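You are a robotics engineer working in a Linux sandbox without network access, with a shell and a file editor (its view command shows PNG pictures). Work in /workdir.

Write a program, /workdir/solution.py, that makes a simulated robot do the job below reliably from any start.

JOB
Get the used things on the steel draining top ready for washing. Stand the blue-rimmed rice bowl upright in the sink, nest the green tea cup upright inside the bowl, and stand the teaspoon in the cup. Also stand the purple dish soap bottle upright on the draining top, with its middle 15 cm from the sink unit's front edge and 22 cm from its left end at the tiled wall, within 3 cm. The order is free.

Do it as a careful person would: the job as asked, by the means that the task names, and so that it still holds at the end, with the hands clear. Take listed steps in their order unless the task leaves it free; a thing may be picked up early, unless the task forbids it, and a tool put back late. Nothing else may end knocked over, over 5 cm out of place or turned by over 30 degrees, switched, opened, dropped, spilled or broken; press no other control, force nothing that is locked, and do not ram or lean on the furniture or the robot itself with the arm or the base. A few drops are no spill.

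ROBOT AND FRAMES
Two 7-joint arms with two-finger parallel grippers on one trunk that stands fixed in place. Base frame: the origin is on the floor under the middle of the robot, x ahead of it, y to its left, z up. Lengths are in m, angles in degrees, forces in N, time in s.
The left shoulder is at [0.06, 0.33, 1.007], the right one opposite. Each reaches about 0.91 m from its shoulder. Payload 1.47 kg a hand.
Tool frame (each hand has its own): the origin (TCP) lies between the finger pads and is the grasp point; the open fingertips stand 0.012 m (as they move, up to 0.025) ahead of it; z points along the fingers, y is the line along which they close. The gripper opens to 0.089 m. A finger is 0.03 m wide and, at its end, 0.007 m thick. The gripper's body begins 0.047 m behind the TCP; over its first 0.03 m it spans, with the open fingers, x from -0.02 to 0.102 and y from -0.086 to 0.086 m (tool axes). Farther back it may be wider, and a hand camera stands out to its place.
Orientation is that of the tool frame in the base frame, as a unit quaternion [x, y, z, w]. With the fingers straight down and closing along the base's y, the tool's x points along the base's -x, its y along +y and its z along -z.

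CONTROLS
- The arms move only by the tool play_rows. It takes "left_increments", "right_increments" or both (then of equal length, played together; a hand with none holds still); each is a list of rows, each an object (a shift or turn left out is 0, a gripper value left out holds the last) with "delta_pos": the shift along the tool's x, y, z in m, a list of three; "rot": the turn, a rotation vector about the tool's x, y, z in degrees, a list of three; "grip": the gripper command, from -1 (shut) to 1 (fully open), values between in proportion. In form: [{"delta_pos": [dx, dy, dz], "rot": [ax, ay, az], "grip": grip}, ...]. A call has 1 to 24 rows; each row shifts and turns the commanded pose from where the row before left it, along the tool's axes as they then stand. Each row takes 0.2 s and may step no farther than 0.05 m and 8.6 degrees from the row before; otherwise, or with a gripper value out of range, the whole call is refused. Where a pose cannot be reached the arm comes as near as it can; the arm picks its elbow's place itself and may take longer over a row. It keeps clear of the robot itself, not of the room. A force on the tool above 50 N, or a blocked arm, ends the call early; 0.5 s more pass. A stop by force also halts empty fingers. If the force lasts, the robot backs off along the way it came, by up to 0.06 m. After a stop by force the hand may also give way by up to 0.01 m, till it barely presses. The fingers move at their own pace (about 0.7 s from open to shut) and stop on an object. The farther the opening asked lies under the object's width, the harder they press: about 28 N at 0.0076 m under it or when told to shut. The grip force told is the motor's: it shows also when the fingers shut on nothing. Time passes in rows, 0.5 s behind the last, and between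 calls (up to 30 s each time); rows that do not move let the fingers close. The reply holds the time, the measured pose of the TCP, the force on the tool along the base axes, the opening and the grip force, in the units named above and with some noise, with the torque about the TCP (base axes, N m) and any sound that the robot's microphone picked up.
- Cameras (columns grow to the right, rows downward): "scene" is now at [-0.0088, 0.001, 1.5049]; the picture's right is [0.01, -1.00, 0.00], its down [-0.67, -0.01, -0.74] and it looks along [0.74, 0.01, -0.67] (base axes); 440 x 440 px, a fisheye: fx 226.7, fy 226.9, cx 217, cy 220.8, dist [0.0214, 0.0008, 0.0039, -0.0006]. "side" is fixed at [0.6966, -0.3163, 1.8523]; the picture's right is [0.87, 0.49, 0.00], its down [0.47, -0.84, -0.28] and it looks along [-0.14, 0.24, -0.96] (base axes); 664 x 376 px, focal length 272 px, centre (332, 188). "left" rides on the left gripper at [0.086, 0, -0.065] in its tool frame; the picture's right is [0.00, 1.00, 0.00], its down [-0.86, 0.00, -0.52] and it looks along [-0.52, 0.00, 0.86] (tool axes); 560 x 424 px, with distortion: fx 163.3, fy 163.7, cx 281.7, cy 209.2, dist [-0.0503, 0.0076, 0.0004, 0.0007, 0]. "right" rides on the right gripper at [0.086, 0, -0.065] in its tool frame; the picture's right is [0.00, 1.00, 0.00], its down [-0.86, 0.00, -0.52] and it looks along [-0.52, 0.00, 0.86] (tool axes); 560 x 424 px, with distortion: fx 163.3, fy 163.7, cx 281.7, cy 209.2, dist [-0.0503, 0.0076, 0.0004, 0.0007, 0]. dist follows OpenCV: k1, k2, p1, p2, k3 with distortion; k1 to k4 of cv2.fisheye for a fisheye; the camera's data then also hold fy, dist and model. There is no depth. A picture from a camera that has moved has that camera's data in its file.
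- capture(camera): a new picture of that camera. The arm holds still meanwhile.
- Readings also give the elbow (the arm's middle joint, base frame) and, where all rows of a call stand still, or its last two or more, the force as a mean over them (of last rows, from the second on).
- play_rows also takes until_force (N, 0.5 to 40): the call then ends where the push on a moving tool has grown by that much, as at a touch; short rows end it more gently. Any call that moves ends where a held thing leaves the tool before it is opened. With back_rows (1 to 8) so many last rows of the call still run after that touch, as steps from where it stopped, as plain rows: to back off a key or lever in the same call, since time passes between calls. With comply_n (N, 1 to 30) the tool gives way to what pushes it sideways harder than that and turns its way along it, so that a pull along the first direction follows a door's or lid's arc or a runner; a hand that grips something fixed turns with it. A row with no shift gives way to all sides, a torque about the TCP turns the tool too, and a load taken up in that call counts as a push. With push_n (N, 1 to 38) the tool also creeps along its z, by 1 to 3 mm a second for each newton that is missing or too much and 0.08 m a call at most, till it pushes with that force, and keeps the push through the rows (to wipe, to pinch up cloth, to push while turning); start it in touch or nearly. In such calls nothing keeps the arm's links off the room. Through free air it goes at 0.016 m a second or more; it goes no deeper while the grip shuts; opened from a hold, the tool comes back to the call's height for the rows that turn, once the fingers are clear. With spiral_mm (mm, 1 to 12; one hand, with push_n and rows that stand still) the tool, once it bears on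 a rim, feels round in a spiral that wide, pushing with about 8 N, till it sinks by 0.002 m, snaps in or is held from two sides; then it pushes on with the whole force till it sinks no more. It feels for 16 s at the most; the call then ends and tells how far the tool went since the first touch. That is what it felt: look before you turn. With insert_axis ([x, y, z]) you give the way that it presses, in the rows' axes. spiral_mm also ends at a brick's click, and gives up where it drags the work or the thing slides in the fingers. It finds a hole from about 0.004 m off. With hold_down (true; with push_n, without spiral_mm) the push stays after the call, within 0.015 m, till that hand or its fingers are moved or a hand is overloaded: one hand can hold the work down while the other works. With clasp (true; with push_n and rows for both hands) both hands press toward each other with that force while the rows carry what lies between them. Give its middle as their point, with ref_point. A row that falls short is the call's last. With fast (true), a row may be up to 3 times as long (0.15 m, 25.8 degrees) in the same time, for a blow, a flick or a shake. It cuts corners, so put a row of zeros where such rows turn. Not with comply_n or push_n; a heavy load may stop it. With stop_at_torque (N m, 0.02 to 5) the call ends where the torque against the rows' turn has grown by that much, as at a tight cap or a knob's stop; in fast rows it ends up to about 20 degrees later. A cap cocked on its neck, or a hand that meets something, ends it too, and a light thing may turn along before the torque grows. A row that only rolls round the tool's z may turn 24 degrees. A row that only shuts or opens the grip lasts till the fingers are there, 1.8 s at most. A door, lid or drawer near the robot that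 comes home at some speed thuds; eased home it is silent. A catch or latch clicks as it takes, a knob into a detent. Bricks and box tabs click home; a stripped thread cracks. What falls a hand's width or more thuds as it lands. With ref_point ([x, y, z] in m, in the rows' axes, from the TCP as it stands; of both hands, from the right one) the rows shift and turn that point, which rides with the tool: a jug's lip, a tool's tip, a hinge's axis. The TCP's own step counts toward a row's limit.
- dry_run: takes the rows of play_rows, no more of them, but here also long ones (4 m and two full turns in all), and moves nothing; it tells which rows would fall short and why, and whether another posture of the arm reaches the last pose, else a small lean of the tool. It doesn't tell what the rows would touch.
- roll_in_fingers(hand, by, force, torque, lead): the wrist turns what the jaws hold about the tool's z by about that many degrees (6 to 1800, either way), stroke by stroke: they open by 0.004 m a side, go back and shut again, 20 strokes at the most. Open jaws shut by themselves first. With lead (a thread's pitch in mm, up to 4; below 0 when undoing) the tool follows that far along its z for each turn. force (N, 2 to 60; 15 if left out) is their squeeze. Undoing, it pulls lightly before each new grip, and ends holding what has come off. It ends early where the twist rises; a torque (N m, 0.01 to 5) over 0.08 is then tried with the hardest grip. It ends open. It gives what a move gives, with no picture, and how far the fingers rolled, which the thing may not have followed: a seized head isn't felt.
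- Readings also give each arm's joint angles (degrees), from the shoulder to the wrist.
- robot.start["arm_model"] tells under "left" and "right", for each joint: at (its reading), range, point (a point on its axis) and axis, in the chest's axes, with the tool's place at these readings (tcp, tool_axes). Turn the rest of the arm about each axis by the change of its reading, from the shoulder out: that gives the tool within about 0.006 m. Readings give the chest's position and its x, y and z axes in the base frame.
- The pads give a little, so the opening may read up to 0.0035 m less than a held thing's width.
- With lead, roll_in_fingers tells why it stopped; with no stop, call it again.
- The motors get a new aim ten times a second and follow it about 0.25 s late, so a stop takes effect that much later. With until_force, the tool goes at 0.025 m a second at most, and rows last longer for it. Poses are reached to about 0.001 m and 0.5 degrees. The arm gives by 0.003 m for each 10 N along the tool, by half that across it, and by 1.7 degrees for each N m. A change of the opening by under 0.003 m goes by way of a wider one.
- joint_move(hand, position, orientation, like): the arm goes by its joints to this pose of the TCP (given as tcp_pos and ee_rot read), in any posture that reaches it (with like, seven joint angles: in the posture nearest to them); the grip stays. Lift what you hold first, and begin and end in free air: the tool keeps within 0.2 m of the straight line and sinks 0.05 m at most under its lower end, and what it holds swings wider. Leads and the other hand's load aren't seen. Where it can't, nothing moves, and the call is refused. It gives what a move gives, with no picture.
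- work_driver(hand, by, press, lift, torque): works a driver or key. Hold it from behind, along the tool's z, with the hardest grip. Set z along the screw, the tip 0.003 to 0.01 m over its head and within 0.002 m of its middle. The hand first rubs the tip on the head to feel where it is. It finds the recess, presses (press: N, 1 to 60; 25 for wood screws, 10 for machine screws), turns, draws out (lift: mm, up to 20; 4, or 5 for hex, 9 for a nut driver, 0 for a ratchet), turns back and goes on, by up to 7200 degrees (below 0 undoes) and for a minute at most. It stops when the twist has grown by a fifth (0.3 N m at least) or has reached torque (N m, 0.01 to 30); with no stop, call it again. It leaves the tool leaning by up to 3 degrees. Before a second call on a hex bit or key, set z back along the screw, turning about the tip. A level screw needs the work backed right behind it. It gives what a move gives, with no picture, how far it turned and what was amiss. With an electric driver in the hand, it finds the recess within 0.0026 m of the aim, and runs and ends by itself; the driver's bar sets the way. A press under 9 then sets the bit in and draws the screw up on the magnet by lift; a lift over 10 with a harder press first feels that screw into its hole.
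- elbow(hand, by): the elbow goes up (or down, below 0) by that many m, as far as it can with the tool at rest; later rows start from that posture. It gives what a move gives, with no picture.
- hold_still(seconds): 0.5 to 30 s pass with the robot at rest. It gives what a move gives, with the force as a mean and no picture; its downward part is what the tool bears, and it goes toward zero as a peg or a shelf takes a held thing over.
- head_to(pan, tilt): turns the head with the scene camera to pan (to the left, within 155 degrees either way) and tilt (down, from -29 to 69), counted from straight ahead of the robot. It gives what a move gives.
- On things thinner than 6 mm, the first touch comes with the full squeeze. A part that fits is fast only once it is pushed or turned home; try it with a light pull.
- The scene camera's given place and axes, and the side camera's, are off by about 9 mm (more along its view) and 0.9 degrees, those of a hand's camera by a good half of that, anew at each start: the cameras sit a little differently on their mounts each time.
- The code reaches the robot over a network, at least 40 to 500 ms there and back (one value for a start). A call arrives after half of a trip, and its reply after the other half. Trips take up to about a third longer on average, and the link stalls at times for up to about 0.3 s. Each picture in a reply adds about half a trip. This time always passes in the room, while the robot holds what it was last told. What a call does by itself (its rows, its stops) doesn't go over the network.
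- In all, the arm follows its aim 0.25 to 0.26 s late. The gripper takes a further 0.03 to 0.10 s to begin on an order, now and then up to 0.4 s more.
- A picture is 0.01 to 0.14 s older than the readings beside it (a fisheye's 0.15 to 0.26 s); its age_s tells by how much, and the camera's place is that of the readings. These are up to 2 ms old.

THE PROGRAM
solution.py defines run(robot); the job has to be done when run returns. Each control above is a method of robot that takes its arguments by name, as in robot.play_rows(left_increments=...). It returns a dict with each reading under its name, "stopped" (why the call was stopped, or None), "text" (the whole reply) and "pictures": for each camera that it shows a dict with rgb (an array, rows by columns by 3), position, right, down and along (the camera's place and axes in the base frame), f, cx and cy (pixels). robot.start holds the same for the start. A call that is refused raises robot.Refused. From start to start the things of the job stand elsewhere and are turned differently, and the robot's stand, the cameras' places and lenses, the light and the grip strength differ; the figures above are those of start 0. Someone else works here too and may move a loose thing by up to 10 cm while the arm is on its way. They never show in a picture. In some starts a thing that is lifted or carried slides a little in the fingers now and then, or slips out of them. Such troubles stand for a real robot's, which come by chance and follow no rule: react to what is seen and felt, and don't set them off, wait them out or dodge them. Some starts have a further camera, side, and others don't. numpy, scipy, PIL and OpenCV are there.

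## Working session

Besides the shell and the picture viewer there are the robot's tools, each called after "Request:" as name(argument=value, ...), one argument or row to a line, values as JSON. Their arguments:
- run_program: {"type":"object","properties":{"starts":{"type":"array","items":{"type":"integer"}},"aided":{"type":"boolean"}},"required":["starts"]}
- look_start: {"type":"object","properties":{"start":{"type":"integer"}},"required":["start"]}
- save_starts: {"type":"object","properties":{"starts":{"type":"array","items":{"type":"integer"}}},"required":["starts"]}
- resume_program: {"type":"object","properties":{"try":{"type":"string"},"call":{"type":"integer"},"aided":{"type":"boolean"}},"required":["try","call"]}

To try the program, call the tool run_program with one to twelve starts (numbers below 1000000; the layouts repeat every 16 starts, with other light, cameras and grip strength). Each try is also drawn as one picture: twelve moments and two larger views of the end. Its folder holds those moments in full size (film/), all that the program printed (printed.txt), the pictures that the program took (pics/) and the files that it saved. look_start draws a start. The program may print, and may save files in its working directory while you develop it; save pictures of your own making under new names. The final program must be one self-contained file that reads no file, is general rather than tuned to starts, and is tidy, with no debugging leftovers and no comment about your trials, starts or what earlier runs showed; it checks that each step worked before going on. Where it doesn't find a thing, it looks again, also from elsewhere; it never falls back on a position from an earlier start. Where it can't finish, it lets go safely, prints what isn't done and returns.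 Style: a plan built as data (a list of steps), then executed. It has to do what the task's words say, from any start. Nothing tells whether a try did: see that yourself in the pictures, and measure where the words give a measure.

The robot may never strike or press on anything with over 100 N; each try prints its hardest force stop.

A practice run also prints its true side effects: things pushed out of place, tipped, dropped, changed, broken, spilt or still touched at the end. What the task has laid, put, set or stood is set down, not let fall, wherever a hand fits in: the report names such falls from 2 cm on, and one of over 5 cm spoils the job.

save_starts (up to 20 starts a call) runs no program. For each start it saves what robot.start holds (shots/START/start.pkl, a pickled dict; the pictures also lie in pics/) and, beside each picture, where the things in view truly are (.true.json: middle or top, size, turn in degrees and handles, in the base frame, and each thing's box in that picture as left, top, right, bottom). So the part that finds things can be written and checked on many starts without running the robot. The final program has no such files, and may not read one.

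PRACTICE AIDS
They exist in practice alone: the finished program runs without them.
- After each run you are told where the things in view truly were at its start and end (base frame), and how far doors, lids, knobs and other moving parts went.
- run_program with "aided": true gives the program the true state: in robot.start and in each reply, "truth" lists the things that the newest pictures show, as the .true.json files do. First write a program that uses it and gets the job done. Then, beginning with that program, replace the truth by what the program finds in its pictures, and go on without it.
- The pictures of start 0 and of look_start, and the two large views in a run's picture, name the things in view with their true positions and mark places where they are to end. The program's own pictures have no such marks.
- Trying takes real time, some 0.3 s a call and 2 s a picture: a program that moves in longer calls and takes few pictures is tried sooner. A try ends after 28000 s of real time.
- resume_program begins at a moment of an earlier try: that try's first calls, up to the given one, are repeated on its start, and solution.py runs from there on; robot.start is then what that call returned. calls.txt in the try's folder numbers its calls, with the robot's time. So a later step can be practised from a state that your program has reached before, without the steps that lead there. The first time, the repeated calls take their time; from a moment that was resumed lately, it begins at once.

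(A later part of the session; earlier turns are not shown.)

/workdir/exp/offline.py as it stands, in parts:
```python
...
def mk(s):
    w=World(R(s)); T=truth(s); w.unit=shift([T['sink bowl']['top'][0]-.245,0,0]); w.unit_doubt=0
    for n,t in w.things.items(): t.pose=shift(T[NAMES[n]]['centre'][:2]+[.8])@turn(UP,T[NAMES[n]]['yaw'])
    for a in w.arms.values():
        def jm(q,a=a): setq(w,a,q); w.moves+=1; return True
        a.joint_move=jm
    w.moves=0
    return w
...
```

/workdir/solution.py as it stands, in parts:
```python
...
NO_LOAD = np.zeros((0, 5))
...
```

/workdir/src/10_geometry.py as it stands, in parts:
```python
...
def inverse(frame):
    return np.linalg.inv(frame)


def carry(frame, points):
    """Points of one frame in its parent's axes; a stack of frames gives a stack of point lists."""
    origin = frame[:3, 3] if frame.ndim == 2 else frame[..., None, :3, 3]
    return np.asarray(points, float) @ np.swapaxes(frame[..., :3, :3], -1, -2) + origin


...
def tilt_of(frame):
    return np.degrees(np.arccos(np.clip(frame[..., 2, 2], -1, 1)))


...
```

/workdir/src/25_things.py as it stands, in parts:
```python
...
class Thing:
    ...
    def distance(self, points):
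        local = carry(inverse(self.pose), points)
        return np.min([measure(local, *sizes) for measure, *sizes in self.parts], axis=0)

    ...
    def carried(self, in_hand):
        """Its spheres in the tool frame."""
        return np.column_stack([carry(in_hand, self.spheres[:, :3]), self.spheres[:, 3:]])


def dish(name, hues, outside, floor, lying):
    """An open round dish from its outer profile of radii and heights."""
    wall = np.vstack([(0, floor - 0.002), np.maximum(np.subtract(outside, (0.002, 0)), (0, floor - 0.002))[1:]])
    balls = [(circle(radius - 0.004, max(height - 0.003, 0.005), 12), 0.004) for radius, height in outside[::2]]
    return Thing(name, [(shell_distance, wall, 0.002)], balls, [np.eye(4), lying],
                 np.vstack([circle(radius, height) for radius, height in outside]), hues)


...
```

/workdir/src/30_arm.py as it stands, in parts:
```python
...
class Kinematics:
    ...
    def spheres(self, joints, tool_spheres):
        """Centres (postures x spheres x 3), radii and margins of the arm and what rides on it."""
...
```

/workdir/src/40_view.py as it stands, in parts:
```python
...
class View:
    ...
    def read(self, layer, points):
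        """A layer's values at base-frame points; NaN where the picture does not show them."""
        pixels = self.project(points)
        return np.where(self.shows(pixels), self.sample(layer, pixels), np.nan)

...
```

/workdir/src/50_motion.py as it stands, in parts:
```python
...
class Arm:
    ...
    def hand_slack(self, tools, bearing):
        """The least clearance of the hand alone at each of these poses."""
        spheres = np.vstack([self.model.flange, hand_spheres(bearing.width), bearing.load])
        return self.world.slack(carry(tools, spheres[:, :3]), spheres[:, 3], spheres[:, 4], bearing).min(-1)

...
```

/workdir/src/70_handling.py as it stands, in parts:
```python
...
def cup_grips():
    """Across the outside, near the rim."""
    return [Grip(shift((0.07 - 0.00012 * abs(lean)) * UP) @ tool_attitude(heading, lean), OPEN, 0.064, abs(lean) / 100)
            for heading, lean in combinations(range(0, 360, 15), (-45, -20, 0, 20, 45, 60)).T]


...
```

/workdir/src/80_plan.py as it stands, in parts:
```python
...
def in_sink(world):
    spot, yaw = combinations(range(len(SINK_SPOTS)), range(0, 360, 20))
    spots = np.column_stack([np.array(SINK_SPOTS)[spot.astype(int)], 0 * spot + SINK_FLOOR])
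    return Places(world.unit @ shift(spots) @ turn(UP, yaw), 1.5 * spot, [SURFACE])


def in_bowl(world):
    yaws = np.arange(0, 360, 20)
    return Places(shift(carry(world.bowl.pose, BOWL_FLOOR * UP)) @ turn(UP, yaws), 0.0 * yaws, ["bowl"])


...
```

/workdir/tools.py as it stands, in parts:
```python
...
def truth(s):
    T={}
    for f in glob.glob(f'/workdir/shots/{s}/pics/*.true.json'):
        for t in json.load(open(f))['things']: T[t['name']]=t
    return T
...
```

```bash
cd /workdir; cat src/70_handling.py src/80_plan.py; cat exp/offline.py exp/rec.py dev.py tools.py
```

```text
# ---------------------------------------------------------------- ways to hold each thing

class Grip(namedtuple("Grip", "tool open width cost by_touch", defaults=(False,))):
    """The tool's pose in the thing's frame, the fingers' width before and in the hold, and a cost."""

    def holds(self, opening):
        return max(0.4 * self.width - 0.001, self.width - 0.011) < opening < self.width + 0.012


def bowl_grips():
    """One finger inside and one outside the rim, along the sloping wall."""
    on_wall = shift([0, BOWL_RIM[0] - 0.002, BOWL_RIM[1]]) @ turn(AHEAD, -24)
    return [Grip(turn(UP, round_by) @ on_wall @ tool_attitude(side, lean) @ shift(0.003 * UP), 0.04, 0.005, abs(lean) / 60)
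            for round_by, side, lean in combinations(range(0, 360, 15), (0, 180), (-20, 0, 20)).T]


def cup_grips():
    """Across the outside, near the rim."""
    return [Grip(shift((0.07 - 0.00012 * abs(lean)) * UP) @ tool_attitude(heading, lean), OPEN, 0.064, abs(lean) / 100)
            for heading, lean in combinations(range(0, 360, 15), (-45, -20, 0, 20, 45, 60)).T]


def bottle_grips():
    """Across the top of the body or, where no finger fits beside that, across the cap."""
    body = [Grip(shift(0.128 * UP) @ tool_attitude(heading, lean), width + 0.022, width, abs(abs(lean) - 60) / 150)
            for heading, lean in combinations(range(0, 360, 90), (-75, -60, -45, 45, 60, 75, 85)).T
            for width in [2 * BOTTLE_HALF[heading % 180 == 0]]]
    cap = [Grip(shift(0.153 * UP) @ tool_attitude(heading, lean) @ shift([0.015 * np.sign(lean), 0, -0.021]),
                0.044, 2 * CAP_RADIUS, 0.8 + abs(abs(lean) - 60) / 150)
           for heading, lean in combinations(range(0, 360, 15), (-60, 30, 45, 60, 75)).T]
    return body + cap


def spoon_grips():
    """Across the handle, the fingertips on the ground; leant toward the scoop it can be stood up."""
    grips = []
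    for heading, lean, roll, along in combinations((0, 180), (-20, 0, 12, 20, 30, 45), (-14, -7, 0, 7, 14), (-0.035, -0.02)).T:
        attitude = tool_attitude(heading, lean, roll)
        tips = carry(attitude, corners_of((-0.015, 0.015), (-0.019, 0.019), [fingertip_reach(0.024)]))
        corner = carry(attitude, [-0.015 * np.sign(lean), 0, fingertip_reach(0.024)])
        cost = abs(lean - 20) / 60 + abs(roll) / 10 + 10 * (along + 0.035)
        grips.append(Grip(shift([along - corner[0], -corner[1], -tips[:, 2].min()]) @ attitude, 0.024, 0.007, cost, True))
    return grips


GRIPS = {"bowl": bowl_grips, "cup": cup_grips, "bottle": bottle_grips, "spoon": spoon_grips}

# ---------------------------------------------------------------- taking a thing from here to there

STANDOFF, LIFT, OVER_PLACE, LAST_LOOK = 0.07, 0.025, 0.09, 0.02

# Poses in which a thing may be set down, what each costs, and what it may touch there.
Places = namedtuple("Places", "poses costs touching")
Route = namedtuple("Route", "lifted via over down cost")


def at_height(thing, tools, in_hand, height):
    """The tool poses moved up or down till the thing's lowest point is at that height."""
    return shift((height - thing.lowest(tools @ in_hand))[..., None] * UP) @ tools


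def plan_route(arm, joints, thing, in_hand, grip, places):
    """The best way to carry the thing, held in this posture, to one of the places; None if there is none."""
    world = arm.world
    holding = Bearing(grip.width, thing.carried(in_hand), thing)
    setting, leaving = holding._replace(touching=places.touching), Bearing(grip.open, NO_LOAD, thing, places.touching)
    here, downs = arm.model.forward(joints[None])[0], places.poses @ inverse(in_hand)
    costs = places.costs + apart(here, downs)[1] / 400
    usable = cheapest(costs, np.minimum(arm.hand_slack(downs, setting), arm.hand_slack(downs, leaving)) > 0, 16)
    if not len(usable):
        return None
    low = thing.lowest(here @ in_hand)
    heights = [low + LIFT, low + OVER_PLACE] + [TOP + LIFT, TOP + OVER_PLACE] * int(low < TOP - OVER_PLACE)
    choice, height, detour = combinations(usable, heights, (0, 1))
    downs, costs = downs[choice.astype(int)], costs[choice.astype(int)] + 4 * (height - low) + 0.1 * detour
    middle = world.on_unit(carry(here @ in_hand, thing.middle))
    off_walls = np.clip(middle, (0, RIGHT_END + 0.06, 0), (0.43, LEFT_END - 0.08, 2)) - middle
    lifted = at_height(thing, shift(world.unit[:3, :3] @ off_walls) @ here, in_hand, height)
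    over = at_height(thing, downs, in_hand, np.maximum(height, thing.lowest(downs @ in_hand) + LIFT))
    via = blend(lifted, over, 0.3)
    forward = np.minimum(0.17 - world.on_unit(via[:, :3, 3])[:, 0], 0) * detour
    via = at_height(thing, shift(forward[:, None] * world.unit[:3, 0]) @ via, in_hand, height)
    rehearsal = Rehearsal.going_on(arm, joints, costs).leg(lifted, Bearing(grip.width, NO_LOAD, thing, [SURFACE]))
    rehearsal.leg(via, holding).leg(over, holding).leg(downs, setting).leg(downs @ shift(-STANDOFF * UP), leaving)
    routes = (Route(lifted[k], via[k], over[k], downs[k], cost + awkwardness(end)) for k, _, end, cost in rehearsal)
    return min(routes, key=lambda route: route.cost, default=None)


def plan_pick(arm, thing, places):
    """A grip from which the thing can be taken to the places, and the posture to begin in; or None."""
    grips = GRIPS[thing.name]()
    tools = thing.pose @ np.array([grip.tool for grip in grips])
    costs = np.array([grip.cost for grip in grips]) + arm.world.random.uniform(0, 0.05, len(grips))
    options = []
    for width in {grip.open for grip in grips}:
        bearing = Bearing(width, touching=[SURFACE, thing.name])
        slack = np.where([grip.open == width for grip in grips], arm.hand_slack(tools, bearing), -1)
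        usable = cheapest(costs + np.exp(-np.maximum(slack, 0) / 0.008), (slack > 0) & (tools[:, 2, 2] < 0), 90)
        rehearsal = Rehearsal.starting_at(arm, tools[usable] @ shift(-STANDOFF * UP), costs[usable], Bearing(width))
        options += [option._replace(index=usable[option.index]) for option in rehearsal.leg(tools[usable], bearing)]
    plans, tried = [], []
    for index, start, end, cost in sorted(options, key=lambda option: option.cost):
        if len(plans) < 5 and len(tried) < 40 and not any(
                index == other and np.abs(end - joints).max() < 0.6 for other, joints in tried):
            tried.append((index, end))
            route = plan_route(arm, end, thing, inverse(grips[index].tool), grips[index], places)
            if route:
                plans.append((cost + route.cost, grips[index], start))
    return min(plans, key=lambda plan: plan[0])[1:] if plans else None


def spots_on_top(world, thing):
    """Free places on the draining top, to set a thing down and take it anew."""
    x, y, yaw = combinations((0.09, 0.15, 0.21), (0.25, 0.31, 0.38), range(0, 360, 30))
    costs = 4 * np.hypot(x - 0.17, y - 0.28)
    return Places(world.unit @ shift(np.column_stack([x, y, 0 * x + TOP])) @ turn(UP, yaw), costs, [SURFACE])


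def pick_up(arm, thing, grip, posture):
    """Bring the open fingers round the thing, looking once more on the way, and shut them."""
    world, planned = arm.world, thing.pose
    arm.set_width(grip.open)
    arm.travel(posture)
    if not world.study(world.picture(arm), thing):
        raise Trouble(f"the {thing.name} is not to be seen where it was")
    thing.pose = turned_like(thing, planned)
    distance, angle = apart(planned, thing.pose)
    if distance > 0.012 or angle > 15:
        raise Moved(f"the {thing.name} is not where it was")
    target = thing.pose @ grip.tool
    before = target @ shift(-0.045 * UP)
    bearing = Bearing(grip.open, touching=[SURFACE, thing.name])
    Rehearsal.going_on(arm, arm.joints, np.zeros(1)).leg(target[None], bearing).best(f"the {thing.name}")
    arm.follow(before, pace=CAREFUL)
    if grip.by_touch:
        arm.feel(shift(0.004 * UP) @ target)
        touched = arm.feel(shift(-0.004 * UP) @ target, step=0.001)
        arrived = touched and abs(arm.tool[2, 3] - target[2, 3]) < 0.004
    else:
        arm.feel(target)
        arrived = apart(arm.tool, target)[0] < 0.004
    if not (arrived and grip.holds(arm.set_width(grip.width + 0.004, 0))):
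        let_go(arm, grip.open)
        raise Trouble(f"the fingers did not get hold of the {thing.name}")
    arm.held, arm.grip = thing, grip
    arm.in_hand = inverse(grip.tool) if grip.by_touch else inverse(arm.tool) @ thing.pose


def turned_like(thing, other):
    """The thing's pose, turned about its axis as near to the other as its looks allow."""
    if thing.name == "spoon":
        return thing.pose
    turns = thing.pose @ turn(UP, np.arange(0, 360, 180 if thing.name == "bottle" else 1))
    return turns[np.argmin(apart(turns, other)[1])]


def let_go(arm, width):
    """Open the fingers and draw them back."""
    if arm.held:
        arm.held.pose, arm.held.doubt = arm.tool @ arm.in_hand, np.inf
    arm.held = None
    arm.set_width(min(arm.reading("opening") + 0.008, width), width)
    arm.follow(arm.aim @ shift(-STANDOFF * UP), pace=CAREFUL)


def set_down(arm, places_now):
    """Carry what the hand holds to one of its places, lower it till it touches, and let it go."""
    world, thing = arm.world, arm.held
    route = plan_route(arm, arm.joints, thing, arm.in_hand, arm.grip, places_now())
    if route is None:
        raise NoRoute(f"no clear way to carry the {thing.name}")
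    arm.follow(shift(0.012 * UP) @ arm.aim, pace=SLOW)
    planned = arm.in_hand
    world.check_hold(arm)
    if np.any(np.greater(apart(planned, arm.in_hand), (0.008, 8))):
        route = plan_route(arm, arm.joints, thing, arm.in_hand, arm.grip, places_now())
        if route is None:
            raise NoRoute(f"no clear way to carry the {thing.name}")
    arm.follow(route.lifted, route.via, route.over, pace=CAREFUL)
    down = route.down
    for above in (OVER_PLACE, LAST_LOOK):
        if arm.aim[2, 3] > down[2, 3] + above + 0.01:
            arm.follow(shift(above * UP) @ down, pace=CAREFUL)
        world.check_hold(arm)
        down = nearest_place(arm, places_now(), down)
        arm.follow(shift(max(arm.aim[2, 3] - down[2, 3], LAST_LOOK) * UP) @ down, pace=SLOW)
    touched = arm.feel(shift(-0.006 * UP) @ down, step=0.002)
    miss = arm.tool[2, 3] - down[2, 3]
    print("   touch", touched, round(miss, 4))
    let_go(arm, arm.grip.open)


def nearest_place(arm, places, down):
    """The tool pose, nearest to the one planned, that sets the held thing on one of the places."""
    downs = places.poses @ inverse(arm.in_hand)
    distance, angle = apart(down, downs)
    return downs[np.argmin(distance + angle / 500)]


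# ---------------------------------------------------------------- the job

SOAP_SPOT = np.array([0.152, LEFT_END - 0.222, TOP])
SINK_SPOTS = [(0.17, -0.10), (0.17, -0.2), (0.2, -0.02), (0.2, -0.29)]
UPRIGHT = 10        # degrees


def in_sink(world):
    spot, yaw = combinations(range(len(SINK_SPOTS)), range(0, 360, 20))
    spots = np.column_stack([np.array(SINK_SPOTS)[spot.astype(int)], 0 * spot + SINK_FLOOR])
    return Places(world.unit @ shift(spots) @ turn(UP, yaw), 1.5 * spot, [SURFACE])


def in_bowl(world):
    yaws = np.arange(0, 360, 20)
    return Places(shift(carry(world.bowl.pose, BOWL_FLOOR * UP)) @ turn(UP, yaws), 0.0 * yaws, ["bowl"])


def in_cup(world):
    yaw, lean, flip = combinations(range(0, 360, 15), (-20, -10, 0, 10, 20, 24), (0,))
    floor = shift(carry(world.cup.pose, CUP_FLOOR * UP)) @ turn(UP, yaw) @ shift(np.outer(lean * 0.0003, AHEAD))
    return Places(floor @ turn(LEFT, 90 - lean) @ shift(-SPOON_TIP), np.abs(np.abs(lean) - 18) / 30, ["cup"])


def on_soap_spot(world):
    yaws = np.arange(0, 360, 20)
    return Places(world.unit @ shift(SOAP_SPOT) @ turn(UP, yaws), 0.0 * yaws, [SURFACE])


def bowl_stands_in_sink(world):
    return tilt_of(world.bowl.pose) < UPRIGHT and abs(world.bowl.pose[2, 3] - SINK_FLOOR) < 0.01


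def cup_stands_in_bowl(world):
    return tilt_of(world.cup.pose) < UPRIGHT and apart(in_bowl(world).poses[0], world.cup.pose)[0] < 0.015


def spoon_stands_in_cup(world):
    x, y, z = carry(inverse(world.cup.pose) @ world.spoon.pose, SPOON_TIP)
    return np.hypot(x, y) < CUP_RIM[0] and z < 0.03 and tilt_of(world.spoon.pose) > 40


def soap_stands_on_spot(world):
    miss = world.on_unit(world.bottle.pose[:3, 3]) - SOAP_SPOT
    return tilt_of(world.bottle.pose) < UPRIGHT and np.linalg.norm(miss) < 0.015


Step = namedtuple("Step", "aim hand thing places is_done")
PLAN = [
    Step("stand the bowl in the sink", "left", "bowl", in_sink, bowl_stands_in_sink),
    Step("nest the cup in the bowl", "left", "cup", in_bowl, cup_stands_in_bowl),
    Step("stand the spoon in the cup", "left", "spoon", in_cup, spoon_stands_in_cup),
    Step("stand the soap on the draining top", "right", "bottle", on_soap_spot, soap_stands_on_spot),
]


def park(arm):
    """Take the hand up and back, out of the way."""
    side = 1 if arm.name == "left" else -1
    x, y, z, heading = combinations((0.2, 0.26), (0.24, 0.3), (1.16, 1.24), range(0, 360, 30))
    spots = np.column_stack([x, side * y, z])
    if np.linalg.norm(spots - arm.tool[:3, 3], axis=1).min() > 0.02:
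        arm.go_to_one_of(shift(spots) @ tool_attitude(heading, 0), 3 * (x - y - z), "the resting place")


def survey(world):
    """Find the sink unit and the things: roughly from where the cameras are, then from close by."""
    left, right = world.arms.values()
    pictures = world.readings["pictures"]
    views = [world.view_from(arm, pictures[arm.name]) for arm in (left, right)]
    world.unit, _ = find_unit(views + [View(pictures["scene"])])
    for view in views:
        world.study(view)
    close = [world.look_at(right, carry(world.unit, (0.22, -0.25, 0.75)), 0.33)]
    park(right)
    for spot in ((0.22, -0.03, 0.75), (0.18, 0.3, TOP)):
        close.append(world.look_at(left, carry(world.unit, spot), 0.3))
    world.unit, _ = find_unit(close + close + views, world.unit)
    world.unit_doubt = 0.0
    for view in close:
        world.study(view)


def attempt(world, step):
    arm, thing = world.arms[step.hand], world.things[step.thing]
    park(world.other_arm(arm))
    world.find(arm, thing)
    places = lambda: step.places(world)
    plan = plan_pick(arm, thing, places())
    if plan is None:
        places = lambda: spots_on_top(world, thing)
        plan = plan_pick(arm, thing, places())
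    if plan is None:
        raise Trouble(f"no clear way to take the {thing.name}")
    pick_up(arm, thing, *plan)
    set_down(arm, places)
    world.find(arm, thing)
# offline planning check with true poses and a kinematic stand-in
exec(open('/workdir/dev.py').read())
NAMES={'bowl':'used rice bowl','cup':'tea cup','spoon':'teaspoon','bottle':'dish soap bottle'}
class R:
    class Refused(Exception): pass
    def __init__(s,n): s.start=start(n)
def setq(w,a,q):
    T=a.model.forward(q[None])[0]; w.readings.update({a.name+'_joint angles':np.degrees(q),a.name+'_tcp_pos':T[:3,3],a.name+'_ee_rot':Rotation.from_matrix(T[:3,:3]).as_quat()}); a.aim=T
def mk(s):
    w=World(R(s)); T=truth(s); w.unit=shift([T['sink bowl']['top'][0]-.245,0,0]); w.unit_doubt=0
    for n,t in w.things.items(): t.pose=shift(T[NAMES[n]]['centre'][:2]+[.8])@turn(UP,T[NAMES[n]]['yaw'])
    for a in w.arms.values():
        def jm(q,a=a): setq(w,a,q); w.moves+=1; return True
        a.joint_move=jm
    w.moves=0
    return w
def desc(T): return 'h%4d tilt%3d'%(heading_of(T[:3,0]),180-tilt_of(T))
def sim(s,steps=PLAN):
    w=mk(s)
    for st in steps:
        a=w.arms[st.hand]; th=w.things[st.thing]
        for k in range(3):
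            t=time.time(); park(w.other_arm(a)); P=st.places(w); plan=plan_pick(a,th,P); tag=''
            if plan is None: P=spots_on_top(w,th); plan=plan_pick(a,th,P); tag='STAGED'
            if plan is None: print(s,th.name,'NO PLAN %.0fs'%(time.time()-t)); th.pose=st.places(w).poses[0]; break
            g,q=plan; w.readings[a.name+'_opening']=g.open; w.moves=0; a.travel(q)
            c=Rehearsal.going_on(a,q,np.zeros(1)).leg((th.pose@g.tool)[None],Bearing(g.open,touching=[SURFACE,th.name])).best('x')
            r=plan_route(a,c.end,th,inverse(g.tool),g,P)
            print(s,th.name,tag,'grip %.2f w%.3f'%(g.cost,g.width),desc(th.pose@g.tool),'pick %.2f'%c.cost,np.degrees(c.end).round().astype(int).tolist(),'->',desc(r.down),'route %.2f lift %.2f'%(r.cost,r.lifted[2,3]-(th.pose@g.tool)[2,3]),'jm',w.moves,'%.0fs'%(time.time()-t),flush=True)
            th.pose=r.down@inverse(g.tool)
            re=Rehearsal.going_on(a,c.end,np.zeros(1))
            q=c.end
            for T in (r.lifted,r.via,r.over,r.down,r.down@shift(-STANDOFF*UP)):
                o=a.model.forward(q[None])[0]
                for u in np.linspace(0,1,20): q=a.model.approach(q[None],blend(o,T,u)[None])[0]
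            setq(w,a,q)
            if not tag: break
if __name__=='__main__':
    for s in map(int,sys.argv[1:]):
        try: sim(s)
        except Trouble as e: print(s,'TROUBLE',e)

import pickle as _pickle, traceback as _tb
class _Rec:
    def __init__(s,r): s._r=r; s.log=[('start',{},r.start)]; s.start=r.start; s.Refused=r.Refused
    def __getattr__(s,n):
        f=getattr(s._r,n)
        def g(**k):
            try: o=f(**k)
            except s.Refused as e: print('REFUSED',n,e); raise
            s.log.append((n,k,o))
            for l in o['text'].split('\n'):
                if any(w in l for w in ('leant','sound','heard','thud','left the','slid')): print('  !!',len(s.log)-1,o.get('t'),l)
            return o
        return g
_run=run
def run(robot):
    r=_Rec(robot)
    try: _run(r)
    finally: _pickle.dump(r.log,open('log.pkl','wb'))
import sys,glob,pickle,json,time
import numpy as np
np.set_printoptions(precision=4,suppress=True,linewidth=200)
for f in sorted(glob.glob('/workdir/src/*.py')): exec(compile(open(f).read(),f,'exec'))
from tools import start,truth,save,project as proj0
def load(run): return pickle.load(open(glob.glob(f'/workdir/runs/{run:03d}_*/log.pkl')[0],'rb'))
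def captures(L):
    st=dict(L[0][2]); out=[]
    for i,(n,k,o) in enumerate(L[1:],1):
        if n=='capture': out.append(dict(i=i,cam=k['camera'],pic=o['pictures'][k['camera']],st=dict(st),truth=o.get('truth')))
        elif n!='dry_run': st.update(o)
    return out
def sheet(ims,cols,scale=1):
    ims=[cv2.resize(i,None,fx=scale,fy=scale,interpolation=cv2.INTER_CUBIC if scale>1 else cv2.INTER_AREA) for i in ims]
    h=max(i.shape[0] for i in ims); w=max(i.shape[1] for i in ims)
    ims=[np.pad(i,((0,h-i.shape[0]),(0,w-i.shape[1]),(0,0))) for i in ims]
    while len(ims)%cols: ims.append(ims[0]*0)
    return np.vstack([np.hstack(ims[i:i+cols]) for i in range(0,len(ims),cols)])
class FA:
    def __init__(s,n): s.name=n; s.camera_error=np.eye(4)
    def reading(s,w): return s.st[f'{s.name}_{w}']
    tool=Arm.tool
def views_of(run,cal=None):
    C=captures(load(run)); A={n:FA(n) for n in ('left','right')}; V=[]
    if cal:
        for n,e in pickle.load(open(cal,'rb')).items(): A[n].camera_error=e
    for c in C:
        a=A.get(c['cam'])
        if c['cam']=='side': continue
        if a: a.st=c['st']
        V.append(View(c['pic'],a)); V[-1].rgb=c['pic']['rgb']; V[-1].c=c
    return V
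def draw3(v,im,P,col,s=1,closed=False,off=(0,0)):
    P=np.asarray(P,float)
    if closed: P=np.vstack([P,P[:1]])
    P=np.vstack([np.linspace(a,b,12 if len(P)<12 else 2) for a,b in zip(P,P[1:])])
    p=v.project(P); ok=((p>-30)&(p<v.size+30)).all(1); p=np.rint((p-off+.5)*s-.5).astype(int)
    for a,b,o,q in zip(p,p[1:],ok,ok[1:]):
        if o and q: cv2.line(im,tuple(map(int,a)),tuple(map(int,b)),col,1,cv2.LINE_AA)
def draw_box(v,im,lo,hi,U,col,s=1):
    c=carry(U,combinations(*zip(lo,hi)).T)
    for a in range(8):
        for b in (1,2,4):
            if not a&b: draw3(v,im,c[[a,a|b]],col,s)
def draw_cyl(v,im,a,b,r,U,col,s=1):
    a,b=carry(U,[a,b]); z=unit(b-a); x=unit(np.cross(z,(a+b)/2-v.place[:3,3])); R=np.transpose([x,np.cross(z,x),z])
    for e in (a,b): draw3(v,im,circle(r,0,24)@R.T+e,col,s,True)
    for sg in (-1,1): draw3(v,im,[a+sg*r*x,b+sg*r*x],col,s)
def triangulate(V,obs):
    A=[];b=[]
    for k,u,w in obs:
        P=V[k].place; d=P[:3,:3]@V[k].rays([[u,w]])[0]; M=np.eye(3)-np.outer(d,d); A.append(M); b.append(M@P[:3,3])
    x=np.linalg.lstsq(np.vstack(A),np.concatenate(b),rcond=None)[0]
    return x,np.abs(np.vstack(A)@x-np.concatenate(b)).max()
import json,glob,pickle,numpy as np
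def truth(s):
    T={}
    for f in glob.glob(f'/workdir/shots/{s}/pics/*.true.json'):
        for t in json.load(open(f))['things']: T[t['name']]=t
    return T
def start(s): return pickle.load(open(f'/workdir/shots/{s}/start.pkl','rb'))
import cv2
from scipy.spatial.transform import Rotation as Rot
np.set_printoptions(precision=4,suppress=True,linewidth=200)
def camR(p):
    R=np.array([p['right'],p['down'],p['along']],float).T
    U,_,V=np.linalg.svd(R); return U@V
def project(p,P):
    Q=(np.asarray(P,float)-np.array(p['position']))@camR(p)
    x,y,z=Q[...,0],Q[...,1],Q[...,2]
    d=p.get('dist'); fy=p.get('fy',p['f'])
    if p.get('model')=='fisheye':
        r=np.hypot(x,y)+1e-12; t=np.arctan2(r,z); td=t*(1+d[0]*t**2+d[1]*t**4+d[2]*t**6+d[3]*t**8)
        u,v=x/r*td,y/r*td
    else:
        z=np.maximum(z,1e-4); u,v=x/z,y/z
        if d is not None:
            r2=u*u+v*v; k=1+d[0]*r2+d[1]*r2**2+d[4]*r2**3
            u,v=u*k+2*d[2]*u*v+d[3]*(r2+2*u*u), v*k+d[2]*(r2+2*v*v)+2*d[3]*u*v
    return np.stack([p['f']*u+p['cx'],fy*v+p['cy']],-1)
def rectify(p,x0,x1,y0,y1,z,res):
    xs=np.arange(x1,x0,-res); ys=np.arange(y1,y0,-res)
    X,Y=np.meshgrid(xs,ys,indexing='ij')
    uv=project(p,np.stack([X,Y,np.full_like(X,z)],-1)).astype(np.float32)
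    return cv2.remap(p['rgb'],uv[...,0],uv[...,1],cv2.INTER_CUBIC)
def grid(im,x1,y1,res,step=0.1):
    im=im.copy(); H,W=im.shape[:2]
    for x in np.arange(np.floor(x1/step)*step,x1-H*res,-step):
        r=int(round((x1-x)/res)); im[r,::4]=(255,255,0); cv2.putText(im,f'{x:.2f}',(0,r-2),0,0.4,(255,255,0),1)
    for y in np.arange(np.floor(y1/step)*step,y1-W*res,-step):
        c=int(round((y1-y)/res)); im[::4,c]=(255,255,0); cv2.putText(im,f'{y:.2f}',(c+2,12),0,0.4,(255,255,0),1)
    return im
def save(n,im): cv2.imwrite(f'/workdir/pics/{n}.png',im[:,:,::-1] if im.ndim==3 else im)
```

View /workdir/start0/pics/000_scene.png

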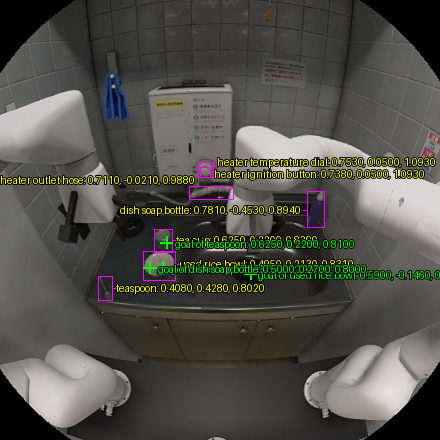

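```bash
cd /workdir; sed -i 's/BOTTLE_HALF\[heading % 180 == 0\]/BOTTLE_HALF[int(heading % 180 == 0)]/' src/70_handling.py; cat > /tmp/d1.py <<'E'
exec(open('/workdir/exp/offline.py').read().split("if __name__")[0])
w=mk(0); a=w.arms['left']; w.bowl.pose=in_sink(w).poses[0]
P=in_bowl(w)
print('cup spheres vs bowl', (w.bowl.distance(carry(P.poses[0],w.cup.spheres[:,:3]))-w.cup.spheres[:,3]).min())
for g in cup_grips()[:6]:
    downs=P.poses@g.tool
    h=Bearing(g.width,w.cup.carried(inverse(g.tool)),w.cup,P.touching); l=Bearing(g.open,NO_LOAD,w.cup,P.touching)
    print(round(180-tilt_of(g.tool)),a.hand_slack(downs,h).max(),a.hand_slack(downs,l).max())
print(json.dumps(truth(0),indent=0)[:3000].replace('\n',' '))
E
OMP_NUM_THREADS=1 python /tmp/d1.py; ls runs pics | head -80
```

```text
cup spheres vs bowl -0.0048636772383929714
45 -0.007863677238392961 0.018607632196281216
20 -0.007863677238392961 0.03686140255873512
0 -0.007863677238392961 0.057744917213031745
20 -0.007863677238392968 0.04473039908328718
45 -0.007863677238392961 0.028976768189756523
60 -0.007863677238392961 0.013353369357825558
{ "used rice bowl": { "name": "used rice bowl", "centre": [ 0.495, 0.213, 0.831 ], "size": [ 0.116, 0.11, 0.061 ], "yaw": -95.0, "tilt": 0, "foot_top_z": [ 0.8, 0.861 ], "box": [ 255, 198, 295, 233 ] }, "sink bowl": { "name": "sink bowl", "top": [ 0.59, -0.146, 0.64 ], "size": [ 0.48, 0.3 ], "yaw": -90.0 }, "tea cup": { "name": "tea cup", "centre": [ 0.625, 0.22, 0.839 ], "size": [ 0.066, 0.063, 0.078 ], "yaw": -101.0, "tilt": 0, "foot_top_z": [ 0.8, 0.878 ], "box": [ 268, 232, 289, 261 ] }, "teaspoon": { "name": "teaspoon", "centre": [ 0.408, 0.428, 0.802 ], "size": [ 0.129, 0.024, 0.007 ], "yaw": -140.0, "tilt": 3, "foot_top_z": [ 0.796, 0.808 ], "box": [ 335, 164, 359, 197 ]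 }, "dish soap bottle": { "name": "dish soap bottle", "centre": [ 0.781, -0.453, 0.894 ], "size": [ 0.058, 0.04, 0.189 ], "yaw": -5.0, "tilt": 0, "foot_top_z": [ 0.8, 0.989 ], "box": [ 82, 260, 133, 311 ] }, "draining top": { "name": "draining top", "top": [ 0.55, 0.32, 0.8 ], "size": [ 0.28, 0.32 ], "yaw": -90.0 }, "heater outlet lever": { "name": "heater outlet lever", "centre": [ 0.652, -0.124, 0.94 ], "handles": [ [ 0.65, -0.124, 0.94 ] ], "moves": "turns", "axis": [ 0.0, 0.0, -1.0 ], "pivot": [ 0.678, -0.115, 0.94 ], "now": 0.0, "shut_open": [ 0.0, 70.0 ], "box": [ 164, 272, 172, 277 ] }, "heater outlet hose": { "name": "heater outlet hose", "centre": [ 0.711, -0.021, 0.988 ], "handles": [ [ 0.678, -0.112, 0.945 ] ], "moves": "turns", "axis": [ 0.0, 0.0, -1.0 ], "pivot": [ 0.815, 0.095, 0.975 ], "now": 0.0, "shut_open": [ 0.0, 40.0 ], "box": [ 158, 265, 250, 322 ] }, "heater ignition button": { "name": "heater ignition button", "centre": [ 0.738, 0.05, 1.093 ], "handles": [ [ 0.732, 0.05, 1.093 ] ], "moves": "slides", "axis": [ 1.0, 0.0, 0.0 ], "now": -0.0, "shut_open": [ 0.0, 0.005 ], "box": [ 204, 337, 221, 356 ] }, "heater temperature dial": { "name": "heater temperature dial", "centre": [ 0.753, 0.05, 1.093 ], "handles": [ [ 0.751, 0.05, 1.093 ] ], "moves": "turns", "axis": [ 1.0, 0.0, 0.0 ], "pivot": [ 0.763, 0.05, 1.093 ], "now": 100.0, "shut_open": [ 0.0, 200.0 ], "box": [ 201, 334, 226, 363 ] }, "net sponge": { "name": "net sponge", "centre": [ 0.515, -0.472, 1.163 ], "size": [ 0.047, 0.069, 0.146 ], "yaw": -85.0, "tilt": 1, "foot_top_z": [ 1.09, 1.237 ] }, "heater capacity slider": { "name": "heater capacity slider", "centre": [ 0.782, 0.083, 1.018 ], "handles": [ [ 0.78, 0.083, 1.017 ] ], "moves": "slides", "axis": [ 0.0, -1.0, 0.0 ], "now": 0.032, "shut_open":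 [ 0.0, 0.032 ], "box": [ 232, 319, 237, 325 ] } }
pics:
all_left.png
all_right.png
all_scene.png
m_left.png
m_scene.png
m_side.png
rect.png
s0_left.png
s0_right.png
s0_scene.png
s0_side.png
s1.png
s2.png
t.png
t1.png

runs:
003_start0
004_start0
005_start0
006_start0
```

```bash
cd /workdir; python - <<'E'
import re
p='src/25_things.py'; s=open(p).read()
s=s.replace("""    wall = np.vstack([(0, floor - 0.002), np.maximum(np.subtract(outside, (0.002, 0)), (0, floor - 0.002))[1:]])
""","""    wall = np.vstack([(0, floor - 0.002), (outside[1][0] - 0.004, floor - 0.002), np.subtract(outside[2:], (0.002, 0))])
""")
open(p,'w').write(s)
E
OMP_NUM_THREADS=1 python /tmp/d1.py | head -7; (OMP_NUM_THREADS=1 python exp/offline.py 0 1 2 3 4 5 6 7 > /tmp/o1.txt 2>&1 &  OMP_NUM_THREADS=1 python exp/offline.py 8 9 10 11 12 13 14 15 > /tmp/o2.txt 2>&1; wait); cat /tmp/o1.txt /tmp/o2.txt
```

```text
cup spheres vs bowl 0.001000000000000013
45 0.008000000000000014 0.018607632196281216
20 0.008000000000000014 0.03686140255873512
0 0.008000000000000014 0.057744917213031745
20 0.008000000000000014 0.04473039908328718
45 0.008000000000000014 0.028976768189756523
60 0.008000000000000014 0.013353369357825558
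0 bowl  grip 0.00 w0.005 h 174 tilt 23 pick 0.02 [14, 15, 18, 118, -29, 63, -136] -> h -10 tilt 24 route 0.88 lift 0.02 jm 3 6s
0 cup  grip 0.00 w0.064 h  33 tilt  0 pick 0.04 [7, 26, 5, 99, -3, 55, 47] -> h  35 tilt  0 route 0.81 lift 0.02 jm 2 7s
0 spoon STAGED grip 1.72 w0.007 h  32 tilt 32 pick 0.32 [-29, -9, 20, 156, -65, 26, 86] -> h  22 tilt 32 route 0.76 lift 0.03 jm 1 8s
0 spoon  grip 0.00 w0.007 h-149 tilt 19 pick 0.03 [14, 22, -12, 111, 17, 66, -157] -> h-120 tilt 46 route 1.89 lift 0.02 jm 3 10s
0 bottle  grip 0.80 w0.026 h 130 tilt 59 pick 0.17 [1, 31, -2, 91, -78, 41, -75] -> h-165 tilt 59 route 0.89 lift 0.02 jm 2 5s
1 bowl  grip 0.00 w0.005 h-126 tilt 23 pick 0.02 [8, 13, 6, 119, -11, 71, -107] -> h -15 tilt 23 route 0.77 lift 0.02 jm 3 6s
1 cup  grip 0.20 w0.064 h  49 tilt 20 pick 0.08 [13, 28, -4, 100, -22, 44, 75] -> h  19 tilt 19 route 0.98 lift 0.02 jm 2 4s
1 spoon  grip 0.00 w0.007 h  99 tilt 20 pick 0.00 [10, 28, 8, 103, -25, 61, 131] -> h  75 tilt 50 route 1.19 lift 0.02 jm 1 4s
1 bottle  grip 0.00 w0.058 h -62 tilt 59 pick 0.52 [-2, 35, 6, 90, -80, 56, 115] -> h   9 tilt 59 route 1.22 lift 0.02 jm 3 6s
2 bowl  grip 0.00 w0.005 h-126 tilt 23 pick 0.02 [17, 21, -20, 109, -8, 70, -125] -> h  -5 tilt 23 route 0.86 lift 0.02 jm 2 6s
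2 cup  grip 0.20 w0.064 h 143 tilt 20 pick 0.08 [7, 40, -4, 83, 19, 42, 135] -> h  75 tilt 19 route 1.06 lift 0.02 jm 2 3s
2 spoon  grip 0.13 w0.007 h  -3 tilt 12 pick 0.06 [20, 11, -14, 134, 5, 24, -2] -> h  75 tilt 58 route 1.33 lift 0.02 jm 1 4s
2 bottle  grip 0.80 w0.026 h 133 tilt 59 pick 0.24 [1, 43, -4, 73, -71, 39, -85] -> h-160 tilt 59 route 0.91 lift 0.02 jm 2 6s
3 bowl  grip 0.00 w0.005 h  21 tilt 23 pick 0.04 [-1, -20, 22, 155, -13, 60, 48] -> h -20 tilt 23 route 0.81 lift 0.02 jm 1 6s
3 cup  grip 0.00 w0.064 h  41 tilt  0 pick 0.04 [13, 6, -1, 126, 0, 47, 53] -> h  35 tilt  0 route 0.81 lift 0.02 jm 2 6s
3 spoon NO PLAN 0s
3 bottle  grip 0.80 w0.026 h  86 tilt 59 pick 0.26 [2, 11, 8, 117, -60, 83, -51] -> h-140 tilt 59 route 1.04 lift 0.02 jm 2 5s
4 bowl  grip 0.00 w0.005 h  -5 tilt 23 pick 0.06 [-17, -14, 37, 150, -20, 49, 28] -> h -25 tilt 23 route 1.06 lift 0.09 jm 3 6s
4 cup  grip 0.00 w0.064 h -63 tilt  0 pick 0.04 [9, 7, 8, 126, -1, 47, -45] -> h -60 tilt  0 route 0.74 lift 0.02 jm 2 6s
4 spoon STAGED grip 0.15 w0.007 h   0 tilt 19 pick 0.16 [5, 19, 2, 125, -11, 17, 18] -> h -30 tilt 19 route 0.97 lift 0.03 jm 2 11s
4 spoon  grip 0.67 w0.007 h -30 tilt 20 pick 0.02 [5, 17, 11, 118, -9, 65, -9] -> h-105 tilt 50 route 1.24 lift 0.02 jm 1 6s
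4 bottle  grip 0.80 w0.026 h -93 tilt 59 pick 0.53 [4, 30, 4, 90, -61, 85, 121] -> h  14 tilt 59 route 1.18 lift 0.02 jm 3 5s
5 bowl  grip 0.00 w0.005 h-162 tilt 23 pick 0.02 [13, 11, 20, 122, -20, 68, -118] -> h -14 tilt 23 route 0.83 lift 0.02 jm 1 3s
5 cup  grip 0.00 w0.064 h -85 tilt  0 pick 0.04 [7, 16, 10, 114, -3, 51, -66] -> h -90 tilt  0 route 0.77 lift 0.02 jm 2 5s
5 spoon  grip 0.13 w0.007 h  -3 tilt 12 pick 0.09 [10, 11, -4, 133, 0, 24, 3] -> h  59 tilt 58 route 1.24 lift 0.02 jm 2 4s
5 bottle  grip 0.80 w0.026 h 119 tilt 59 pick 0.27 [3, 19, -2, 107, -78, 51, -66] -> h-160 tilt 59 route 0.90 lift 0.02 jm 2 5s
6 bowl  grip 0.00 w0.005 h-132 tilt 24 pick 0.02 [5, 22, 25, 108, -14, 76, -95] -> h  -5 tilt 23 route 0.76 lift 0.02 jm 2 6s
6 cup  grip 0.00 w0.064 h -69 tilt  0 pick 0.04 [8, 18, 6, 110, -3, 52, -53] -> h -75 tilt  0 route 0.79 lift 0.02 jm 2 7s
6 spoon  grip 0.28 w0.007 h  19 tilt 12 pick 0.10 [-18, -11, 26, 158, -2, 21, 29] -> h  75 tilt 58 route 1.35 lift 0.03 jm 1 9s
6 bottle  grip 0.80 w0.026 h -70 tilt 59 pick 0.25 [3, 43, 2, 71, -68, 66, 105] -> h  25 tilt 59 route 1.03 lift 0.02 jm 2 5s
7 bowl  grip 0.00 w0.005 h  61 tilt 23 pick 0.03 [47, 19, -45, 117, 3, 71, 61] -> h 150 tilt 23 route 1.95 lift 0.09 jm 3 5s
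7 cup  grip 0.00 w0.064 h  63 tilt  0 pick 0.04 [-10, 0, 25, 135, 0, 46, 80] -> h  60 tilt  0 route 0.84 lift 0.02 jm 2 5s
7 spoon STAGED grip 0.42 w0.007 h  90 tilt 45 pick 0.01 [11, 20, -4, 123, -53, 59, 135] -> h  89 tilt 45 route 0.54 lift 0.02 jm 2 9s
7 spoon STAGED grip 0.17 w0.007 h  89 tilt 30 pick 0.01 [14, 11, -4, 131, -38, 51, 128] -> h  89 tilt 30 route 0.51 lift 0.02 jm 1 14s
7 spoon  grip 0.28 w0.007 h -90 tilt 12 pick 0.15 [13, 7, -8, 134, 21, 39, -101] -> h  75 tilt 58 route 1.51 lift 0.02 jm 3 15s
7 bottle  grip 0.80 w0.026 h 101 tilt 59 pick 0.33 [-1, 29, 9, 92, -69, 74, -63] -> h-165 tilt 59 route 1.00 lift 0.02 jm 2 6s
8 bowl  grip 0.00 w0.005 h-119 tilt 23 pick 0.02 [8, 22, 15, 105, -8, 77, -93] -> h   0 tilt 23 route 0.76 lift 0.02 jm 3 7s
8 cup  grip 0.00 w0.064 h -76 tilt  0 pick 0.04 [6, 27, 0, 96, 0, 56, -70] -> h -80 tilt  0 route 0.87 lift 0.02 jm 2 4s
8 spoon  grip 0.17 w0.007 h 132 tilt 30 pick 0.00 [23, 17, -18, 121, -16, 66, 146] -> h  75 tilt 40 route 1.21 lift 0.02 jm 3 5s
8 bottle  grip 0.00 w0.058 h 142 tilt 59 pick 0.34 [6, 36, -14, 91, -86, 23, -69] -> h-170 tilt 59 route 0.99 lift 0.02 jm 2 7s
9 bowl  grip 0.00 w0.005 h-145 tilt 23 pick 0.02 [8, 14, 17, 118, -17, 71, -111] -> h -14 tilt 23 route 0.80 lift 0.02 jm 3 6s
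9 cup  grip 0.00 w0.064 h  27 tilt  0 pick 0.04 [9, 19, 7, 109, -3, 52, 44] -> h  35 tilt  0 route 0.80 lift 0.02 jm 2 6s
9 spoon  grip 0.83 w0.007 h -18 tilt 13 pick 0.08 [-43, -10, 37, 157, 15, 18, -38] -> h 117 tilt 58 route 1.98 lift 0.09 jm 2 11s
9 bottle  grip 0.80 w0.026 h -53 tilt 59 pick 0.05 [7, 37, -8, 82, -69, 44, 101] -> h  19 tilt 59 route 0.87 lift 0.02 jm 2 7s
10 bowl  grip 0.00 w0.005 h  15 tilt 23 pick 0.03 [7, 7, 4, 128, -26, 59, 43] -> h -29 tilt 23 route 1.43 lift 0.09 jm 3 6s
10 cup  grip 0.00 w0.064 h -35 tilt  0 pick 0.04 [-2, -11, 27, 145, 7, 45, -16] -> h -45 tilt  0 route 0.79 lift 0.02 jm 1 5s
10 spoon STAGED grip 0.32 w0.007 h  92 tilt 30 pick 0.39 [2, 33, 2, 97, -37, 59, 118] -> h  89 tilt 30 route 0.61 lift 0.02 jm 2 11s
10 spoon  grip 0.28 w0.007 h -90 tilt 12 pick 0.16 [10, 7, -5, 134, 20, 39, -101] -> h  75 tilt 58 route 1.52 lift 0.02 jm 3 13s
10 bottle  grip 0.80 w0.026 h -76 tilt 59 pick 0.81 [4, 41, 1, 73, -66, 71, 108] -> h   9 tilt 59 route 1.18 lift 0.02 jm 2 6s
11 bowl  grip 0.00 w0.005 h  59 tilt 23 pick 0.02 [21, 12, -21, 121, -8, 69, 63] -> h 145 tilt 23 route 0.99 lift 0.02 jm 2 6s
11 cup  grip 0.20 w0.064 h 129 tilt 20 pick 0.08 [21, 30, -13, 99, 31, 40, 117] -> h  74 tilt 19 route 0.95 lift 0.02 jm 2 4s
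11 spoon STAGED grip 0.57 w0.007 h  81 tilt 45 pick 0.01 [20, 18, -14, 126, -56, 52, 131] -> h  89 tilt 45 route 0.58 lift 0.02 jm 2 7s
11 spoon  grip 0.28 w0.007 h -90 tilt 12 pick 0.00 [-107, -37, 99, 130, 57, 62, -134] -> h  75 tilt 58 route 2.50 lift 0.02 jm 3 11s
11 bottle  grip 0.80 w0.026 h 129 tilt 59 pick 0.08 [7, 28, -9, 95, -76, 39, -73] -> h-160 tilt 59 route 0.87 lift 0.02 jm 2 5s
12 bowl  grip 0.00 w0.005 h  14 tilt 23 pick 0.02 [-12, -17, 24, 153, -19, 54, 37] -> h -25 tilt 24 route 0.92 lift 0.02 jm 2 6s
12 cup  grip 0.00 w0.064 h  56 tilt  0 pick 0.04 [0, 22, 17, 106, -8, 53, 78] -> h  59 tilt  0 route 0.80 lift 0.02 jm 3 4s
12 spoon  grip 0.13 w0.007 h -17 tilt 12 pick 0.07 [-33, -4, 33, 150, 15, 22, -30] -> h 105 tilt 58 route 1.66 lift 0.03 jm 2 4s
12 bottle  grip 0.80 w0.026 h -53 tilt 59 pick 0.07 [5, 26, 2, 97, -78, 51, 110] -> h  29 tilt 59 route 1.09 lift 0.02 jm 3 7s
13 bowl  grip 0.00 w0.005 h  -9 tilt 23 pick 0.02 [-6, -7, 33, 144, -25, 52, 34] -> h -25 tilt 24 route 0.85 lift 0.02 jm 3 6s
13 cup  grip 0.00 w0.064 h  40 tilt  0 pick 0.04 [-2, 18, 21, 111, -8, 52, 64] -> h  34 tilt  0 route 0.77 lift 0.02 jm 2 5s
13 spoon  grip 0.17 w0.007 h 139 tilt 30 pick 0.02 [23, 12, -25, 129, -17, 64, 148] -> h  75 tilt 40 route 1.28 lift 0.02 jm 2 5s
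13 bottle  grip 0.80 w0.026 h -53 tilt 59 pick 0.22 [2, 25, -3, 99, -79, 44, 109] -> h  19 tilt 59 route 1.03 lift 0.02 jm 3 7s
14 bowl  grip 0.00 w0.005 h  -7 tilt 23 pick 0.03 [-11, -13, 33, 150, -22, 49, 29] -> h -25 tilt 23 route 1.11 lift 0.02 jm 2 6s
14 cup  grip 0.00 w0.064 h  50 tilt  0 pick 0.04 [11, 12, 3, 119, -1, 49, 66] -> h  49 tilt  0 route 0.81 lift 0.02 jm 2 6s
14 spoon STAGED grip 0.42 w0.007 h 111 tilt 45 pick 0.10 [5, 34, 0, 100, -41, 75, 138] -> h  89 tilt 45 route 0.66 lift 0.02 jm 2 7s
14 spoon STAGED grip 0.00 w0.007 h  89 tilt 20 pick 0.05 [15, 8, -10, 133, -27, 44, 116] -> h  89 tilt 19 route 0.58 lift 0.02 jm 1 13s
14 spoon  grip 0.28 w0.007 h -90 tilt 12 pick 0.15 [13, 7, -8, 134, 21, 39, -101] -> h  75 tilt 58 route 1.51 lift 0.02 jm 4 14s
14 bottle  grip 0.00 w0.058 h -62 tilt 59 pick 0.52 [-2, 37, 6, 87, -79, 56, 114] -> h   9 tilt 59 route 1.21 lift 0.02 jm 3 7s
15 bowl  grip 0.00 w0.005 h  12 tilt 23 pick 0.08 [-9, -10, 23, 147, -22, 55, 40] -> h -25 tilt 24 route 1.51 lift 0.09 jm 3 6s
15 cup  grip 0.00 w0.064 h -36 tilt  0 pick 0.04 [-10, -1, 26, 136, 1, 46, -21] -> h -39 tilt  0 route 0.77 lift 0.02 jm 2 6s
15 spoon  grip 0.70 w0.007 h 159 tilt 21 pick 0.14 [13, 28, -20, 104, -7, 64, 156] -> h  63 tilt 50 route 1.32 lift 0.02 jm 3 4s
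15 bottle  grip 0.80 w0.026 h -84 tilt 59 pick 0.16 [10, 26, -3, 96, -62, 75, 119] -> h  19 tilt 59 route 0.97 lift 0.02 jm 3 6s
```

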